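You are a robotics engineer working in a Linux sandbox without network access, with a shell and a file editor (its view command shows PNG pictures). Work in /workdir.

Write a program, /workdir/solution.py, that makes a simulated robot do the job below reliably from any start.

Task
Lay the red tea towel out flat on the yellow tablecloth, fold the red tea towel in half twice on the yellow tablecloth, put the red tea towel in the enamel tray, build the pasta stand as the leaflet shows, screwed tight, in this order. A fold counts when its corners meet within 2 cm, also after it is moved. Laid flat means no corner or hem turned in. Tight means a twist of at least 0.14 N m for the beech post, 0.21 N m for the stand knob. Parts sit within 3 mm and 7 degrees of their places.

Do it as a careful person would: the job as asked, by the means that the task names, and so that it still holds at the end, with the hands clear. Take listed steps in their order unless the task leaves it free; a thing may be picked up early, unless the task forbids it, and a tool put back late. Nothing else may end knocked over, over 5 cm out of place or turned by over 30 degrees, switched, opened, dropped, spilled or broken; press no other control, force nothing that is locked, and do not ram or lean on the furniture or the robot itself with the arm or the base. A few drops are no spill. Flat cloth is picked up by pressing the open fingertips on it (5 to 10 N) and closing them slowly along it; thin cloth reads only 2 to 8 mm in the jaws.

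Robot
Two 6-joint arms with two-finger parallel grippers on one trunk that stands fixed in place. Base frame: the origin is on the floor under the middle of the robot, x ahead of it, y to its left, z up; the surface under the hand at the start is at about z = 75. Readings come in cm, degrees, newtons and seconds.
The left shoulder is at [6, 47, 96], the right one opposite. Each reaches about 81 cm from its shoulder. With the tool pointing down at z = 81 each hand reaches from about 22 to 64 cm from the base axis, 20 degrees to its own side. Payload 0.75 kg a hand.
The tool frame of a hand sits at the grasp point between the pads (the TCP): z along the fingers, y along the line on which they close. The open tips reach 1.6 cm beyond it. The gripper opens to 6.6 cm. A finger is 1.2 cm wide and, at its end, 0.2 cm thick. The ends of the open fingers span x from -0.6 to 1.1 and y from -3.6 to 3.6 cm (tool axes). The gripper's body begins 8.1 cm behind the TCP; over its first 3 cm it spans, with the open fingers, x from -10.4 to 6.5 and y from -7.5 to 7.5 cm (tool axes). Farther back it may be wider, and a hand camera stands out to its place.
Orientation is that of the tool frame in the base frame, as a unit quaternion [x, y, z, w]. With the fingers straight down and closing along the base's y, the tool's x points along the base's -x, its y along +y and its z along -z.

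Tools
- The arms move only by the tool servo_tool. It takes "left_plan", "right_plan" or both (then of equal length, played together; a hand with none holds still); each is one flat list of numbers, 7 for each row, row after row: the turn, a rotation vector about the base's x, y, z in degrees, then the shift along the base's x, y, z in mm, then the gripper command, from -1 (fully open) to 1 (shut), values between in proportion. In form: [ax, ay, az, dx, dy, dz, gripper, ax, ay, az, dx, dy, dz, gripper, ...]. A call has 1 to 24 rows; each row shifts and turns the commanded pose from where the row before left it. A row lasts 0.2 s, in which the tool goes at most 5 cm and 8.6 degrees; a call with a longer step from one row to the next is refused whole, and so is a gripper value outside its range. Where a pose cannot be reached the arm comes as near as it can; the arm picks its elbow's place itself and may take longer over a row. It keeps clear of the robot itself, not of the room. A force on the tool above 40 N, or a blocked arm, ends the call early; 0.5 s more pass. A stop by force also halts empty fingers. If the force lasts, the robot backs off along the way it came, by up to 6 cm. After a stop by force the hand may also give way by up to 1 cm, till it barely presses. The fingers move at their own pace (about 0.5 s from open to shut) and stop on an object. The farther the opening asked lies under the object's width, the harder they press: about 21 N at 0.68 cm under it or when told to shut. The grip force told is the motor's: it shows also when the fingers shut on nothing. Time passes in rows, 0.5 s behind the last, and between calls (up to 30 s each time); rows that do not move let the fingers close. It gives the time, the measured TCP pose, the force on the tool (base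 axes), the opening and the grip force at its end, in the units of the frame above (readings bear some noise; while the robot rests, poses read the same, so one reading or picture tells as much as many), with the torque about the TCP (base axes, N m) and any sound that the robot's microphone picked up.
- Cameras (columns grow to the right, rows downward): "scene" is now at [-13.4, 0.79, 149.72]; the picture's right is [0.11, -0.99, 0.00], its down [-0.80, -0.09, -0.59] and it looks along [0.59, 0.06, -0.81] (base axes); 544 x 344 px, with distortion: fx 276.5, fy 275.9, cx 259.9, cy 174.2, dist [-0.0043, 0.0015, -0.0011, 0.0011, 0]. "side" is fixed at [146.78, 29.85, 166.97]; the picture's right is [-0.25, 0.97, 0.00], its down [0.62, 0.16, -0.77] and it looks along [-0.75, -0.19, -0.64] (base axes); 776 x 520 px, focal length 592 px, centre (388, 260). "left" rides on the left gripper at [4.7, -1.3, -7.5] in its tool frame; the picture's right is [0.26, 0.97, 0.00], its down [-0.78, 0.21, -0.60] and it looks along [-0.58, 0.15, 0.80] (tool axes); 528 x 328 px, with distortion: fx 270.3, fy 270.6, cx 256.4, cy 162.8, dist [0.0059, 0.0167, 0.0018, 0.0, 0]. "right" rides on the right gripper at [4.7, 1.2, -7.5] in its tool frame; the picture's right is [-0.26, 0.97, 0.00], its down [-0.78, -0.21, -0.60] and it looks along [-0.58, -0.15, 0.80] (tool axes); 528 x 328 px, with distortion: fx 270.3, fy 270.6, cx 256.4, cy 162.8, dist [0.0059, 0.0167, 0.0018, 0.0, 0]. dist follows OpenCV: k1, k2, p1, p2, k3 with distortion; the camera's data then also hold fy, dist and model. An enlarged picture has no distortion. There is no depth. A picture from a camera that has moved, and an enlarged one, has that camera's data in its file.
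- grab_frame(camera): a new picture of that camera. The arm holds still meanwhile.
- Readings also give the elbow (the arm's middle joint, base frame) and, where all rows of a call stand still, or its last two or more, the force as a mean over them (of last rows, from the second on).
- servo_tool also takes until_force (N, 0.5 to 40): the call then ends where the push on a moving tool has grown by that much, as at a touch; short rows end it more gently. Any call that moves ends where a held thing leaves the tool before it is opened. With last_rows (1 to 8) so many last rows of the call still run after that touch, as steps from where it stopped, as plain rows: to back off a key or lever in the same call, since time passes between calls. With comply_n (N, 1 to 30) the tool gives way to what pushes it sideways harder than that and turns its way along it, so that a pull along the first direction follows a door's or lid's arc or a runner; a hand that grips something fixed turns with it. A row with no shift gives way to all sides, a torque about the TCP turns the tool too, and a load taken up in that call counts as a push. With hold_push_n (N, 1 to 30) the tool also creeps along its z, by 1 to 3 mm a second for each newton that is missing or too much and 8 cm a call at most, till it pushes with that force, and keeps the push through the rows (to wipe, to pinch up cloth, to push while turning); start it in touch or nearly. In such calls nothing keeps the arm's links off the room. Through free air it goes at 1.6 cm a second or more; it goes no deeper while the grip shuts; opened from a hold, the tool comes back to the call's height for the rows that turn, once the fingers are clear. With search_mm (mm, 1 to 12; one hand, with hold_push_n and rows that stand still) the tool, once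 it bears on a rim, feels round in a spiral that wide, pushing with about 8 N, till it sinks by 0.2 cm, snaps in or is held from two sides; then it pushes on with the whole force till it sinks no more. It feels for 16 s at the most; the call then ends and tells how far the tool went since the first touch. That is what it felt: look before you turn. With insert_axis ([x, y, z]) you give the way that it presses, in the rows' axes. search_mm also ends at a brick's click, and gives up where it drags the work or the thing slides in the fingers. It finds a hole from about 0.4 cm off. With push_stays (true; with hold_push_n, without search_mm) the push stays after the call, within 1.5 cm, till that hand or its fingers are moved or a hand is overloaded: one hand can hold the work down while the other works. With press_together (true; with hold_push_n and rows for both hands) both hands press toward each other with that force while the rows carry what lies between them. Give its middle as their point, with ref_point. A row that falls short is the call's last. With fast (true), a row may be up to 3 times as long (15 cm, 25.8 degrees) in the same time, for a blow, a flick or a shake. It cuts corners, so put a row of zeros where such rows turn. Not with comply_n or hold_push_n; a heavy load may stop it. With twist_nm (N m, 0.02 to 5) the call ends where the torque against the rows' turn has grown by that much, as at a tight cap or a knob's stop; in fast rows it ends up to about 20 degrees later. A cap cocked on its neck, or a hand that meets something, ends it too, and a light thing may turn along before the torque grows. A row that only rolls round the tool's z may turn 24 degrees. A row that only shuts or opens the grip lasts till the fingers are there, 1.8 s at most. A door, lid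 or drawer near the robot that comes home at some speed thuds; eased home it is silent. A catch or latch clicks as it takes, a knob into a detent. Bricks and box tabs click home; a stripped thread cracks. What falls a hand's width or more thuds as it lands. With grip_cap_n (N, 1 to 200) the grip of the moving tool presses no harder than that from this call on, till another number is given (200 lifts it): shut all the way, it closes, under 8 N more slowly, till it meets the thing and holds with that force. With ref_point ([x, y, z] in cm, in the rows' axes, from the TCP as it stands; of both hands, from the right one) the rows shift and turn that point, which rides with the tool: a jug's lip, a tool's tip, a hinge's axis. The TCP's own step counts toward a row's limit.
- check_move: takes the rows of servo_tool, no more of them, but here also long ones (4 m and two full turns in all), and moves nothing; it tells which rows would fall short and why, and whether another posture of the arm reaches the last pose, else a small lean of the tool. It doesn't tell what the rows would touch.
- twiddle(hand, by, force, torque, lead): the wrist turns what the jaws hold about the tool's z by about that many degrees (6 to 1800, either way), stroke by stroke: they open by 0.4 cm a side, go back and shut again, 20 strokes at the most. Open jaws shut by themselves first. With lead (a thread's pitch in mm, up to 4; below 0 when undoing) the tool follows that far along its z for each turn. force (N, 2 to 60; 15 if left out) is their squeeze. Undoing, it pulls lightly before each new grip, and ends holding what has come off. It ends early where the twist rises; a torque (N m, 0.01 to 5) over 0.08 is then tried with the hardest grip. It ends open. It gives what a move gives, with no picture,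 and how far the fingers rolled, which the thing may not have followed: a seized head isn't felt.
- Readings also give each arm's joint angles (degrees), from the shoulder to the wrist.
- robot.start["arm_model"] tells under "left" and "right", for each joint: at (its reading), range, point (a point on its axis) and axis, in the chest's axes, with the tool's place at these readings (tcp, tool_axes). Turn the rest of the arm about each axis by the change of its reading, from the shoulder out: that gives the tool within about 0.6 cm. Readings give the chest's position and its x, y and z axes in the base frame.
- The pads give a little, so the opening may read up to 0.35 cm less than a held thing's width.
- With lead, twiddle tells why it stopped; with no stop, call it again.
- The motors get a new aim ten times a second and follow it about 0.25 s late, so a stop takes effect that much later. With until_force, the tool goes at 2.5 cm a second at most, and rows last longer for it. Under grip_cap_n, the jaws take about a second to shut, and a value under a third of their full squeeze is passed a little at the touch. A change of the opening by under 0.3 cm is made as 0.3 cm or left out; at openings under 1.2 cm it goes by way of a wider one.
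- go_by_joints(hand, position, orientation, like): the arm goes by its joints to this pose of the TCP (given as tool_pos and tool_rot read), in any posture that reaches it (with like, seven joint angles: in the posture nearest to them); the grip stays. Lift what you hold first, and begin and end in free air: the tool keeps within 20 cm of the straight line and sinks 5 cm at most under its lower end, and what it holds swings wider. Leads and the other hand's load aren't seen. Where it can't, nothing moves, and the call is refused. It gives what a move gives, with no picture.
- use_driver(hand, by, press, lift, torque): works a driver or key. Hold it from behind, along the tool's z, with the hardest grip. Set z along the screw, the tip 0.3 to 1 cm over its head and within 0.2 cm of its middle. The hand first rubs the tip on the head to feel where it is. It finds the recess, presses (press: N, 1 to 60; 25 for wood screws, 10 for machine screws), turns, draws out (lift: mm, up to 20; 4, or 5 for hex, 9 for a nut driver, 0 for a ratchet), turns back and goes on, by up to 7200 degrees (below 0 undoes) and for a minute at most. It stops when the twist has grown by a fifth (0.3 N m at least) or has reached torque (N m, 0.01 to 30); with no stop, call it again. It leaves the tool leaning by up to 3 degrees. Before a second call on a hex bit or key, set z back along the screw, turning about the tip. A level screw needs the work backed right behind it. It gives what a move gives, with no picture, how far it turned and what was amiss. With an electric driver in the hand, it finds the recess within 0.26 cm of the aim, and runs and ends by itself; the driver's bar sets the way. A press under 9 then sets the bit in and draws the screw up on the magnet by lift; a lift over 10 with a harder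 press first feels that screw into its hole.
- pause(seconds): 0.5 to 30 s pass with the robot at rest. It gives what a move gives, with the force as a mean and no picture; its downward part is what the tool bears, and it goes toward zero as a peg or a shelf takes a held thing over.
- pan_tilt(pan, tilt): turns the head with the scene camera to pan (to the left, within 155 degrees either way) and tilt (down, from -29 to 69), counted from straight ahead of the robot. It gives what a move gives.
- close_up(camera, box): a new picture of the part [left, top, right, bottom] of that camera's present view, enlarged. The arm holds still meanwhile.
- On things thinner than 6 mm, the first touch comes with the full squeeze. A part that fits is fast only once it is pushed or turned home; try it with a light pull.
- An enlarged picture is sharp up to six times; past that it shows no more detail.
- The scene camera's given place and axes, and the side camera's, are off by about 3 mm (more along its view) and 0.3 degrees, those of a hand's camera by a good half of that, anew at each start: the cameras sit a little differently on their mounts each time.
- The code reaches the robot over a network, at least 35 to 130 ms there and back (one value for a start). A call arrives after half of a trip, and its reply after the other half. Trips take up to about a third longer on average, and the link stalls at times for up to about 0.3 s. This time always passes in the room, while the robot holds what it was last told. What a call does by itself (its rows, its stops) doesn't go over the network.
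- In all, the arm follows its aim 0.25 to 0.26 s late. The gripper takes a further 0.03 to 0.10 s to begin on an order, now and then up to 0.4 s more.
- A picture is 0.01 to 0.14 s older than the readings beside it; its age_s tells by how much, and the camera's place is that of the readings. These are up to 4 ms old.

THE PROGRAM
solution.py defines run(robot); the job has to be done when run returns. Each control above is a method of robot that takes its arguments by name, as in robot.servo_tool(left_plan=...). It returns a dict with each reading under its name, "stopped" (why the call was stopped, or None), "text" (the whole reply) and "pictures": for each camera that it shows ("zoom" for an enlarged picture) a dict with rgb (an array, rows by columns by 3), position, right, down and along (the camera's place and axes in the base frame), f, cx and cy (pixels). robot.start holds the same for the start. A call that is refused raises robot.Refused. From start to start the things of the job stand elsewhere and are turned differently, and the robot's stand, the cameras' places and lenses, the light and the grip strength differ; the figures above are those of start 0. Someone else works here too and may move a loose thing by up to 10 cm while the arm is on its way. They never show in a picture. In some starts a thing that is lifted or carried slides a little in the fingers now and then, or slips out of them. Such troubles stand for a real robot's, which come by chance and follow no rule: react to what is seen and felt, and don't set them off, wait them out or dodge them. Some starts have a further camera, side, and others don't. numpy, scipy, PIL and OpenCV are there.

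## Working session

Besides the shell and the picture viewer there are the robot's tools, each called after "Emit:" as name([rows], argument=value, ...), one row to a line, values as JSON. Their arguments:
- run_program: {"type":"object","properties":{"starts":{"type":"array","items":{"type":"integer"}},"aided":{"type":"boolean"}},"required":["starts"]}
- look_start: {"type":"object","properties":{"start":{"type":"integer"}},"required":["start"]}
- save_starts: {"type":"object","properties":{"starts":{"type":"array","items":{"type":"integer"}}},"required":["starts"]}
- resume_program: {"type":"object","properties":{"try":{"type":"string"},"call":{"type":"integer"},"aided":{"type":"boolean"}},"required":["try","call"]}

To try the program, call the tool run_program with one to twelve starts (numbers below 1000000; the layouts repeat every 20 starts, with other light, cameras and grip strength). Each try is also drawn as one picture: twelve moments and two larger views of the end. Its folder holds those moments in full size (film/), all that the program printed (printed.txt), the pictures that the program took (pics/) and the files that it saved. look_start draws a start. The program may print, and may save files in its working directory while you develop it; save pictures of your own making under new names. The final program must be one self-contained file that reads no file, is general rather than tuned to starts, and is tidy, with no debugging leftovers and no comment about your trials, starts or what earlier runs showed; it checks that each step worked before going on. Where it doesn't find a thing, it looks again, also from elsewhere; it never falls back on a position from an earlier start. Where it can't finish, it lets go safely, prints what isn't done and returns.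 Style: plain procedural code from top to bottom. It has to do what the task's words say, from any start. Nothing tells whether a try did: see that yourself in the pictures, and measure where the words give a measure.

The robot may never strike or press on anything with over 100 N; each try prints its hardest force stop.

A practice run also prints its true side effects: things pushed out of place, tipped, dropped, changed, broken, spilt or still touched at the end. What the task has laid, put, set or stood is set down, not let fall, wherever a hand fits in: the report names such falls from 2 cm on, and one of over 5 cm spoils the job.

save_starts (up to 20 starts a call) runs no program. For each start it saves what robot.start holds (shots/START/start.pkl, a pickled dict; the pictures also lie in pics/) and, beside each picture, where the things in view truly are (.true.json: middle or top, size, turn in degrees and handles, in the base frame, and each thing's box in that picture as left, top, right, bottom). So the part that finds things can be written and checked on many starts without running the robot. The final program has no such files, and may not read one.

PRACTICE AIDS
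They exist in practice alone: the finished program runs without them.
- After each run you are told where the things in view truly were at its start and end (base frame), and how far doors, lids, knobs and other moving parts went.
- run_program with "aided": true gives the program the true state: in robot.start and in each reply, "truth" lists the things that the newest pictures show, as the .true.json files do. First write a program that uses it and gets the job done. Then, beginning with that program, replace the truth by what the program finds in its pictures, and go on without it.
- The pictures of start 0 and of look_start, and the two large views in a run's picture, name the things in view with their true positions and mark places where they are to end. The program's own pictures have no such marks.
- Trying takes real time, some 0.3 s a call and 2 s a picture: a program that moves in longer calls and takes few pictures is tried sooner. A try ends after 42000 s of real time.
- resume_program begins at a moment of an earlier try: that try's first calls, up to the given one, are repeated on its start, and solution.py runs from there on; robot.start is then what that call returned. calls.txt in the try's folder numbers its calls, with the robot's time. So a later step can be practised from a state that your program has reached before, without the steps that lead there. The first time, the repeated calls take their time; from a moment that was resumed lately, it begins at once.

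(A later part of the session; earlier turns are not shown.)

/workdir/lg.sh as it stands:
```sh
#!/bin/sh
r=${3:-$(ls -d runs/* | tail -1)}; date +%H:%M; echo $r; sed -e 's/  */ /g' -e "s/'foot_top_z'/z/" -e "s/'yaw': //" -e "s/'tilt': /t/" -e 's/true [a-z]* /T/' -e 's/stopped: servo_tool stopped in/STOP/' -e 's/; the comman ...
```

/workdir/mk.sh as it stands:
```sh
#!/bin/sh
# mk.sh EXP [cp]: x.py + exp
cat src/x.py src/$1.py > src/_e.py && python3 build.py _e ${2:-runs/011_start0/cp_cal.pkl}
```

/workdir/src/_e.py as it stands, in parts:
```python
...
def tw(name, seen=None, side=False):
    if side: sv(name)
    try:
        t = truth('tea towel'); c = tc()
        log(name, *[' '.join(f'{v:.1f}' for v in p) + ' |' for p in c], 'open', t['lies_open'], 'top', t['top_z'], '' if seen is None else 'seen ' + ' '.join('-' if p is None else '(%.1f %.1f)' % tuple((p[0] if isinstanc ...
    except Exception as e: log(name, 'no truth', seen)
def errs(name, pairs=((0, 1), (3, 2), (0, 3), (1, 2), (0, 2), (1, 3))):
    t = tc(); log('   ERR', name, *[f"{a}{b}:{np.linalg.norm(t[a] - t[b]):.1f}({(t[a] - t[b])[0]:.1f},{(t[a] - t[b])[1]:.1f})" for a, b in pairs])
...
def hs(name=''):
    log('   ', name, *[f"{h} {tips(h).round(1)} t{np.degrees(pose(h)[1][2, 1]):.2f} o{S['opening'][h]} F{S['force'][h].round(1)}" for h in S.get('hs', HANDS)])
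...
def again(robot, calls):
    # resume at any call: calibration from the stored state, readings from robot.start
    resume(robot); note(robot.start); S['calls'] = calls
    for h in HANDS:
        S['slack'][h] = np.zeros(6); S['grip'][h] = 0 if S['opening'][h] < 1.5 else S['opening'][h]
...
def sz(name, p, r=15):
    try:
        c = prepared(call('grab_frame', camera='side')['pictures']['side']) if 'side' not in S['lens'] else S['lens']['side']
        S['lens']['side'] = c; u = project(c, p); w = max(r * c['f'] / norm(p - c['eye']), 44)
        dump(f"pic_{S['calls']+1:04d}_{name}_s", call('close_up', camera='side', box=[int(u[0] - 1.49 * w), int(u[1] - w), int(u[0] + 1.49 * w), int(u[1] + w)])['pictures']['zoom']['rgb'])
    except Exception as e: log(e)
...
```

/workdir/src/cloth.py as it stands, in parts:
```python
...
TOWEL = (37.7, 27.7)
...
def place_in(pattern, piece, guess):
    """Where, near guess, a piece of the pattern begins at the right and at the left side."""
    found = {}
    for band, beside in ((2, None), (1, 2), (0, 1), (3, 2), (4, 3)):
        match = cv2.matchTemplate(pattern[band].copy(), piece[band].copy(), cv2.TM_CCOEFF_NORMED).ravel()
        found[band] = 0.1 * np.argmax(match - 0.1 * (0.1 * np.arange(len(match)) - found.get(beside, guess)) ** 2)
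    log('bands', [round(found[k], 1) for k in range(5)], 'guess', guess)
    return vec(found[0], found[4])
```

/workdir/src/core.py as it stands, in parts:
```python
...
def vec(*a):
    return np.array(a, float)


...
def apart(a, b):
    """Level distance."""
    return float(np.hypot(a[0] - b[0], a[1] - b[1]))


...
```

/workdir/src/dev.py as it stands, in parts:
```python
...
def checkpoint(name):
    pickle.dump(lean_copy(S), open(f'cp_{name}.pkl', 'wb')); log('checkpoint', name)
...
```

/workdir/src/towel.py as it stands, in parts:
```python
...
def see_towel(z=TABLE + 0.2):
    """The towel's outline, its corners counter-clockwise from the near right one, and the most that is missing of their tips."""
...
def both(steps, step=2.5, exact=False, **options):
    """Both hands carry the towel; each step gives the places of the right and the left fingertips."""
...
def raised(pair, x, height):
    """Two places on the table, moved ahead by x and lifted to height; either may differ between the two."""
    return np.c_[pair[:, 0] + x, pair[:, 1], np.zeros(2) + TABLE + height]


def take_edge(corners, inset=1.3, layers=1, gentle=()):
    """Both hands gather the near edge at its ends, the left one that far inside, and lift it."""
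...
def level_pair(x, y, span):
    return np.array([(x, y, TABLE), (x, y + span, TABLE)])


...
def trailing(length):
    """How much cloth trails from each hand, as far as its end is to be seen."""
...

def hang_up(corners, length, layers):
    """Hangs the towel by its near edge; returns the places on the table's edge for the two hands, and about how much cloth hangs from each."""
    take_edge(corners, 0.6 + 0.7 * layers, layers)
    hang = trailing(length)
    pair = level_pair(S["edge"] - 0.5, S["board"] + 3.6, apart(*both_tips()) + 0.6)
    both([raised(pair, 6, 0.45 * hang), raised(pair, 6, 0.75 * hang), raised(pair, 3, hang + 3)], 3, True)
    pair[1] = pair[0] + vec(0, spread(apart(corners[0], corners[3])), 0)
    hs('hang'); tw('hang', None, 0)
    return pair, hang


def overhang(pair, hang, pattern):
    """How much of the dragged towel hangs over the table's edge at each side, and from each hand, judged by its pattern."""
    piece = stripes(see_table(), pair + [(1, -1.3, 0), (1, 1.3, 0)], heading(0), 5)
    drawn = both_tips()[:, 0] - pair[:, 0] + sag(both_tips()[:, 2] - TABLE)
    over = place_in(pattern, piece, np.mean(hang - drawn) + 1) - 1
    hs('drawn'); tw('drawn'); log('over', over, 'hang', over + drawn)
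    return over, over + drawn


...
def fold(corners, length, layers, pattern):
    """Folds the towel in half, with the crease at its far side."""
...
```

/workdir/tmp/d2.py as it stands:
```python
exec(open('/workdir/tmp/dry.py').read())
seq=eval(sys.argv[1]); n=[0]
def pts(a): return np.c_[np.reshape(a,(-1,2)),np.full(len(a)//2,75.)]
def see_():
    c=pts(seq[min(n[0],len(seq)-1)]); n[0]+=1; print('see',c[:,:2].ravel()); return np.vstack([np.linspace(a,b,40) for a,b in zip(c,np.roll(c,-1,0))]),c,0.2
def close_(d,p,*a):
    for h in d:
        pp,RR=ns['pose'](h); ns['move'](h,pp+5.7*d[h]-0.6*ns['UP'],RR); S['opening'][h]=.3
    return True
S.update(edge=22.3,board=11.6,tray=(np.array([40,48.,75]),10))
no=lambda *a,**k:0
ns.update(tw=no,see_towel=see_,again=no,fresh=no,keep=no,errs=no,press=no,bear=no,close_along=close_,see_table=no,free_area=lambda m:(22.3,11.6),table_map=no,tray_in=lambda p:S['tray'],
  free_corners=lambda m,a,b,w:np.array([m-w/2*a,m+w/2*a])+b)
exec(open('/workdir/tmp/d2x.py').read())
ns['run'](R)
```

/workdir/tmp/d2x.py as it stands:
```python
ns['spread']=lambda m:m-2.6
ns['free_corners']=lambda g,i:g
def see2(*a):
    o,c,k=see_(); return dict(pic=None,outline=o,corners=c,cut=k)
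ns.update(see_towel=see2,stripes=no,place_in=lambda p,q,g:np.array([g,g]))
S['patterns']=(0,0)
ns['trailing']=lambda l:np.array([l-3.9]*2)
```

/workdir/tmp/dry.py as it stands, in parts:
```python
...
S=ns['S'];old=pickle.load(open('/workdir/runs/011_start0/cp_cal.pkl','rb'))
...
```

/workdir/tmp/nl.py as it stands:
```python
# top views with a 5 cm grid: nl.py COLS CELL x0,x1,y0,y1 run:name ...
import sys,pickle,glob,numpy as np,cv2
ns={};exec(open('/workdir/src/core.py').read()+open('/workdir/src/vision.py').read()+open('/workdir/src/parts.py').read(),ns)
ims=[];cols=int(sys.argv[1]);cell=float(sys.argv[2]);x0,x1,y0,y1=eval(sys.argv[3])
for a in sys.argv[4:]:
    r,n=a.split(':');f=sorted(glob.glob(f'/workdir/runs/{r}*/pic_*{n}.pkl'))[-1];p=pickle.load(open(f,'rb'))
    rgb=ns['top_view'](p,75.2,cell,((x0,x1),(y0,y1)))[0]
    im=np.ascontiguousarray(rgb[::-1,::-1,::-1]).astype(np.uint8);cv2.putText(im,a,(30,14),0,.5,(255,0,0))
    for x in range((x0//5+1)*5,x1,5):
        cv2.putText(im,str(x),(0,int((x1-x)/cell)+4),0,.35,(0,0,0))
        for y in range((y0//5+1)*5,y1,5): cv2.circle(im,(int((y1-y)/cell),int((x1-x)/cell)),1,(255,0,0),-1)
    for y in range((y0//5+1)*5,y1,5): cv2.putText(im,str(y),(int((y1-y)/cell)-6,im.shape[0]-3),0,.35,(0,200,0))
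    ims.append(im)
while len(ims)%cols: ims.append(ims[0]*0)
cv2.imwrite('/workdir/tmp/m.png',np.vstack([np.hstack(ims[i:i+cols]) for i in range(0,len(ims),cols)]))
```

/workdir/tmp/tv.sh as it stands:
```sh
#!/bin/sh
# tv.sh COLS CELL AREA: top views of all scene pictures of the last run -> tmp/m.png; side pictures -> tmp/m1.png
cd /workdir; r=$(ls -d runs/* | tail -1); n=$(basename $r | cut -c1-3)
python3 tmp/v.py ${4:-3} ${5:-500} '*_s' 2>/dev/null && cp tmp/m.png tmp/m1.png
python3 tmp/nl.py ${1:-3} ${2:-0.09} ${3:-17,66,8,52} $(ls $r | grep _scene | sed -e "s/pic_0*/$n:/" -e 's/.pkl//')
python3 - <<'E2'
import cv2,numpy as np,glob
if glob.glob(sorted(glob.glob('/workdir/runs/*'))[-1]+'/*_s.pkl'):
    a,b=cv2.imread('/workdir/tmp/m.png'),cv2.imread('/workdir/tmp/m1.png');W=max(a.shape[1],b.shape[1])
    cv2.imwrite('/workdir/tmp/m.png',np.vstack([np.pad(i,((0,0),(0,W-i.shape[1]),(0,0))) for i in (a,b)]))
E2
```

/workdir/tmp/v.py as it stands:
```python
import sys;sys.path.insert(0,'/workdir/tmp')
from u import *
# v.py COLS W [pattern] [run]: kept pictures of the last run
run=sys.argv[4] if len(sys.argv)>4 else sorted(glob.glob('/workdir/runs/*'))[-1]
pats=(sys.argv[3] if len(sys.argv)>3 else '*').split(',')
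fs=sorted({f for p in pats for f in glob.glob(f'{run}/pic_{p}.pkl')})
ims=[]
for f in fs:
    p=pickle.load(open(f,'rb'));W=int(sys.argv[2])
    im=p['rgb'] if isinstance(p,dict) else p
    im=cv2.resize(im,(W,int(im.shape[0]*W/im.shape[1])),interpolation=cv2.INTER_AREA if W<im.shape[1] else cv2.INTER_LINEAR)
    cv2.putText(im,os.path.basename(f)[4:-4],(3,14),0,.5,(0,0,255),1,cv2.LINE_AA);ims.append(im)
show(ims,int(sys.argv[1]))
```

Emit:
resume_program(try="065_start0", call=114, aided=true)

```text
start 0: the program ran to its end; ended at 210 s after 16 calls; force stops 0; side effects: towel tray was pushed out of place; pasta towel is still touched; picture: runs/066_start0/film.png
truly, at the start (base frame, cm): red tea towel middle [46.5, 27.4, 76.0], its own corners [[29.7, 34.5, 75.1], [28.4, 21.3, 75.1], [63.8, 21.8, 75.1], [61.5, 36.3, 75.1]], 51% lying open; yellow tablecloth top [58.6, 16.1, 75.0], turned -90.0 degrees; towel tray top [39.6, 48.6, 75.4], turned -75.0 degrees; marble foot middle [50.1, 3.1, 77.6], turned -90.0 degrees; walnut hub middle [34.6, 5.1, 77.0], turned -90.0 degrees; brass washer middle [49.1, -12.9, 76.9], turned -90.0 degrees; drying rod middle [36.1, -2.4, 77.1], turned -90.0 degrees; drying rod middle [36.1, -6.2, 77.1], turned -90.0 degrees; drying rod middle [36.1, -10.0, 77.1], turned -90.0 degrees; drying rod middle [36.1, -13.8, 77.1], turned -90.0 degrees; drying rod middle [36.1, -17.6, 77.1], turned -90.0 degrees; drying rod middle [36.1, -21.4, 77.1], turned -90.0 degrees; drying rod middle [36.1, -25.2, 77.1], turned -90.0 degrees; drying rod middle [36.1, -29.0, 77.1], turned -90.0 degrees; beech post middle [55.6, -17.8, 77.7], turned 0.0 degrees; stand knob middle [49.1, -20.9, 77.4], turned -90.0 degrees
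truly, at the end (base frame, cm): red tea towel middle [37.0, 25.6, 76.2], its own corners [[50.6, 35.8, 75.5], [26.8, 32.7, 81.7], [27.3, 32.1, 80.9], [50.1, 35.0, 75.1]], 48% lying open; yellow tablecloth top [58.6, 16.1, 75.0], turned -90.0 degrees; towel tray top [39.9, 59.2, 75.4], turned -90.0 degrees; marble foot middle [50.1, 3.1, 77.6], turned -90.0 degrees; walnut hub middle [34.6, 5.1, 77.0], turned -90.0 degrees; brass washer middle [49.1, -12.9, 76.9], turned -90.0 degrees; drying rod middle [36.1, -2.4, 77.1], turned -90.0 degrees; drying rod middle [36.1, -6.2, 77.1], turned -90.0 degrees; drying rod middle [36.1, -10.0, 77.1], turned -90.0 degrees; drying rod middle [36.1, -13.8, 77.1], turned -90.0 degrees; drying rod middle [36.1, -17.6, 77.1], turned -90.0 degrees; drying rod middle [36.1, -21.4, 77.1], turned -90.0 degrees; drying rod middle [36.1, -25.2, 77.1], turned -90.0 degrees; drying rod middle [36.1, -29.0, 77.1], turned -90.0 degrees; beech post middle [55.6, -17.8, 77.7], turned 0.0 degrees; stand knob middle [49.1, -20.9, 77.4], turned -90.0 degrees
```

```bash
cd /workdir && ./lg.sh 'exact\|spread\|stroked\|checkp' 140; python3 tmp/v.py 4 380 '*_s'
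```

```text
15:45
runs/066_start0
193#115 seen 25.7 33.4 75.1 | 25.1 33.0 75.1 | 52.7 34.4 75.1 | 53.6 34.9 75.5 | open 0.53 top 76.2 seen (26.4 15.2) (53.2 16.2) (53.6 34.8)
201#118 bear left [27.3 30.8 75.] t-1.46 o6.23 F[0.2 1.1 9.3] right [26.1 -12. 92.9] t-0.44 o4.97 F[2.9 5.4 -0.7]
201#118 pressed left [27.3 30.8 75.] t-1.46 o6.23 F[0.2 1.1 9.3] right [26.1 -12. 92.9] t-0.44 o4.97 F[2.9 5.4 -0.7]
201#119 pressed grasp 0.0 {'left': 6.23, 'right': 4.97}
203#120 bear left [27.7 31. 75.1] t-1.16 o4.46 F[-6.7 3.1 9.4] right [26.1 -12. 92.9] t-0.41 o4.97 F[2.7 5.5 -0.8]
203#121 o4.5 grasp 0.1 {'left': 4.46, 'right': 4.97}
203#121 c 25.4 33.4 75.1 | 25.5 32.8 75.1 | 52.0 34.6 75.1 | 52.8 35.1 75.5 | open 0.51 top 76.2 
205#122 bear left [28.5 31. 75.] t-1.12 o2.74 F[-7.8 3. 12.4] right [26.1 -12. 92.9] t-0.41 o4.97 F[2.3 5.3 -0.6]
205#123 o2.7 grasp 0.0 {'left': 2.74, 'right': 4.97}
205#123 c 26.8 33.4 75.9 | 27.5 32.6 75.1 | 52.0 34.6 75.1 | 52.8 35.1 75.5 | open 0.5 top 76.9 
207#124 bear left [29.5 31.1 75.1] t-1.03 o0.9 F[-5.9 -0.1 12.8] right [26.1 -12. 92.9] t-0.41 o4.97 F[3. 5.1 -1.7]
207#125 o0 grasp 21.4 {'left': 0.9, 'right': 4.97}
207#125 c 28.8 33.2 75.8 | 29.1 32.6 75.0 | 52.0 34.8 75.1 | 52.7 35.2 75.5 | open 0.48 top 77.2 
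208#127 up1.5 grasp 20.9 {'left': 0.79, 'right': 4.97}
210#129 up6 grasp 21.7 {'left': 0.79, 'right': 4.97}
210#129 up 27.2 33.0 81.7 | 27.7 32.4 80.9 | 50.5 35.2 75.1 | 51.0 36.0 75.5 | open 0.48 top 83.2 
210#129 left [27.8 30.8 80.9] t-2.10 o0.79 F[4.6 -3.3 -3.5] right [26.1 -12. 92.9] t-0.41 o4.97 F[3. 5.2 -1.5]
```

View /workdir/tmp/m.png

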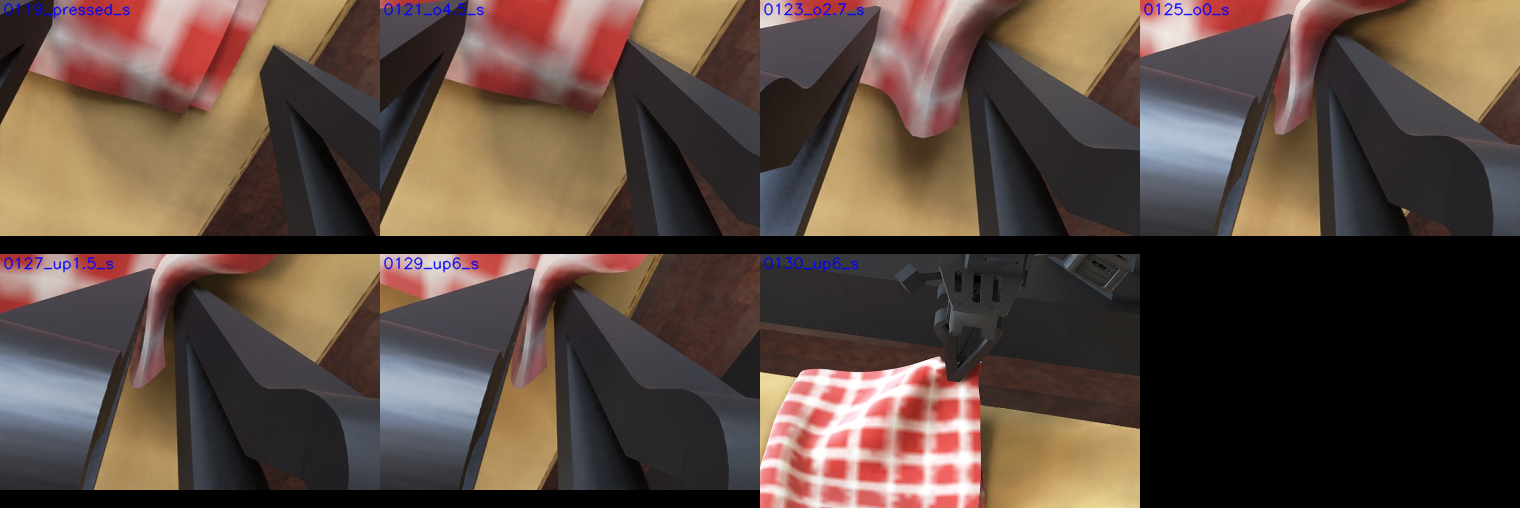

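```bash
cd /workdir && python3 - <<'EOF'
s=open('src/towel.py').read()
a=s.index('def hang_up(');b=s.index('def overhang(')
s=s[:a]+'''def hang_up(corners, length, layers):
    """Hangs the towel by its near edge; returns the places on the table's edge for the two hands, and about how much cloth hangs from each."""
    inset = 0.6 + 0.7 * layers
    take_edge(corners, inset, layers)
    hang = trailing(length)
    pair = level_pair(S["edge"] - 0.5, S["board"] + 3.6, apart(corners[0], corners[3]) - inset - 1.2 - 0.3 * layers)
    both([raised(pair, 6, 0.45 * hang), raised(pair, 6, 0.75 * hang), raised(pair, 3, hang + 3)], 3)
    hs('hang'); tw('hang', None, 0)
    return pair, hang


'''+s[b:]
open('src/towel.py','w').write(s)
s=open('src/cloth.py').read()
s=s.replace("[round(found[k], 1) for k in range(5)]","vec(*[found[k] for k in range(5)])")
open('src/cloth.py','w').write(s)
EOF
cat > src/e26.py <<'EOF'

def run(robot):
    again(robot, 114)
    fold(see_towel()['corners'], TOWEL[1], 2, S['patterns'][1])
    see_towel(); errs('fold2'); checkpoint('fold2'); sz('fold2', vec(32, 24, 75), 13)
EOF
sed -i "s/    hs('hang'); tw('hang', None, 0)\n    return pair, hang/XX/" src/towel.py; ./mk.sh e26 runs/065_start0/cp_turned.pkl && python3 tmp/d2.py "[(27,14.8,54.5,17,53,36,25.5,33.5),(21.8,14.6,31.5,14.6,31.5,33.4,21.8,33)]" 2>&1 | tail -3 | cut -c1-200
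```

```text
call 114
stroke left 9 maxstep 2.0 lo [ 37.  20. 112.   3.  34. -10.] hi [ 44.  27. 125.   3.  40.  -3.] [37.2 24.  75.7]
travel left 12 maxstep 7.0 lo [-28.  -9. 110.   2.  44. -10.] hi [ 37.  23. 126.   3.  62.  -6.] [30.7 59.9 91.4]
see [21.8 14.6 31.5 14.6 31.5 33.4 21.8 33. ]
```

Emit:
resume_program(try="065_start0", call=114, aided=true)

```text
start 0: the program ran to its end; ended at 257 s after 37 calls; force stops 0; side effects: towel tray was pushed out of place; picture: runs/067_start0/film.png
truly, at the start (base frame, cm): red tea towel middle [46.5, 27.4, 76.0], its own corners [[29.7, 34.5, 75.1], [28.4, 21.3, 75.1], [63.8, 21.8, 75.1], [61.5, 36.3, 75.1]], 51% lying open; yellow tablecloth top [58.6, 16.1, 75.0], turned -90.0 degrees; towel tray top [39.6, 48.6, 75.4], turned -75.0 degrees; marble foot middle [50.1, 3.1, 77.6], turned -90.0 degrees; walnut hub middle [34.6, 5.1, 77.0], turned -90.0 degrees; brass washer middle [49.1, -12.9, 76.9], turned -90.0 degrees; drying rod middle [36.1, -2.4, 77.1], turned -90.0 degrees; drying rod middle [36.1, -6.2, 77.1], turned -90.0 degrees; drying rod middle [36.1, -10.0, 77.1], turned -90.0 degrees; drying rod middle [36.1, -13.8, 77.1], turned -90.0 degrees; drying rod middle [36.1, -17.6, 77.1], turned -90.0 degrees; drying rod middle [36.1, -21.4, 77.1], turned -90.0 degrees; drying rod middle [36.1, -25.2, 77.1], turned -90.0 degrees; drying rod middle [36.1, -29.0, 77.1], turned -90.0 degrees; beech post middle [55.6, -17.8, 77.7], turned 0.0 degrees; stand knob middle [49.1, -20.9, 77.4], turned -90.0 degrees
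truly, at the end (base frame, cm): red tea towel middle [33.2, 20.5, 75.7], its own corners [[21.6, 29.8, 75.5], [28.3, 28.2, 75.4], [33.5, 19.5, 75.6], [19.9, 22.9, 73.5]], 36% lying open; yellow tablecloth top [58.6, 16.1, 75.0], turned -90.0 degrees; towel tray top [39.9, 59.2, 75.4], turned -90.0 degrees; marble foot middle [50.1, 3.1, 77.6], turned -90.0 degrees; walnut hub middle [34.6, 5.1, 77.0], turned -90.0 degrees; brass washer middle [49.1, -12.9, 76.9], turned -90.0 degrees; drying rod middle [36.1, -2.4, 77.1], turned -90.0 degrees; drying rod middle [36.1, -6.2, 77.1], turned -90.0 degrees; drying rod middle [36.1, -10.0, 77.1], turned -90.0 degrees; drying rod middle [36.1, -13.8, 77.1], turned -90.0 degrees; drying rod middle [36.1, -17.6, 77.1], turned -90.0 degrees; drying rod middle [36.1, -21.4, 77.1], turned -90.0 degrees; drying rod middle [36.1, -25.2, 77.1], turned -90.0 degrees; drying rod middle [36.1, -29.0, 77.1], turned -90.0 degrees; beech post middle [55.6, -17.8, 77.7], turned 0.0 degrees; stand knob middle [49.1, -20.9, 77.4], turned -90.0 degrees
```

```bash
cd /workdir && ./lg.sh 'exact\| bear\|spread\|stroked\|checkp' 200; tmp/tv.sh 7 0.14 17,52,8,38 4 370
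```

```text
15:52
runs/067_start0
193#115 seen 25.7 33.4 75.1 | 25.1 33.0 75.1 | 52.7 34.4 75.1 | 53.6 34.9 75.5 | open 0.53 top 76.2 seen (26.4 15.2) (53.2 16.2) (53.6 34.8) (25.6 33.0)
205#120 pinched left [29.4 30.9 75.1] t-0.80 o1.22 F[-6.5 1.9 8.9] right [30.1 17.8 75.6] t-1.55 o0.58 F[-7.1 -10.9 9.8]
211#124 taken left [23.2 30.9 81.1] t-0.33 o1.15 F[0.2 1.6 -4.9] right [24. 17.9 81.] t-7.74 o0.32 F[3.5 10.8 -2.6]
211#124 taken 22.4 33.4 82.7 | 21.0 29.1 72.5 | 45.7 33.5 75.1 | 46.4 33.9 75.6 | open 0.44 top 83.2 
211#124 hang [9.52 10.29]
214#125 hang left [25.1 28.8 101.6] t-0.14 o1.15 F[1. 0.3 -4.1] right [25.3 16.2 102.2] t-8.85 o0.32 F[3.4 13.1 3.4]
214#125 hang 24.6 31.4 103.1 | 25.3 17.4 90.9 | 27.2 24.6 75.1 | 27.9 29.9 77.2 | open 0.14 top 104.5 
224#130 bands [7.8 6.7 7.7 8.6 8.7] guess 8.05
224#130 drawn left [37.1 28.5 81.1] t0.19 o1.15 F[-1.7 1.1 -2.5] right [37.1 15.4 80.8] t-12.82 o0.32 F[-6.5 -11.3 1.5]
224#130 drawn 36.4 30.9 82.6 | 26.3 18.6 75.5 | 20.7 22.6 65.6 | 19.8 29.4 68.1 | open 0.34 top 83.1 
224#130 over [6.8 7.7] hang [23.48 24.52]
228#134 bands [2.3 3.7 4.9 5.7 5.8] guess 5.67
228#134 drawn left [39.9 28.7 81.1] t0.13 o1.15 F[-0.5 -0.2 -3.3] right [39.2 15.6 81.3] t-13.30 o0.32 F[-1.3 -1.2 -2.2]
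228#134 drawn 39.5 31.1 82.6 | 28.8 19.1 75.4 | 20.2 22.9 68.5 | 20.2 30.1 71.1 | open 0.39 top 83.7 
228#134 over [1.3 4.8] hang [20.28 24.47]
235#137 over left [22.3 28.4 78.7] t-1.52 o1.19 F[3.4 -7.5 2.3] right [29. 15.5 78.2] t-17.68 o0.32 F[-6.4 -4. 2.]
235#138 over 20.5 30.1 80.3 | 26.7 19.9 75.3 | 20.6 21.9 66.0 | 20.4 29.2 67.4 | open 0.24 top 80.6 
243#143 seen 20.6 27.8 73.8 | 26.8 19.9 75.3 | 20.4 21.9 66.0 | 20.2 29.4 67.5 | open 0.26 top 78.7 seen (22.6 9.8) (36.4 15.0) (29.8 32.8) (21.8 28.8)
257#150 seen 28.7 28.4 75.4 | 33.9 19.8 75.6 | 20.3 23.1 73.5 | 22.0 30.1 75.5 | open 0.36 top 78.6 seen (26.8 10.4) (43.8 14.4) (38.8 32.2) (22.4 29.8)
257#150 ERR fold2 01:10.1(-5.2,8.7) 32:7.4(1.7,6.9) 03:6.9(6.7,-1.6) 12:14.2(13.6,-3.4) 02:10.1(8.4,5.3) 13:15.7(11.9,-10.3)
```

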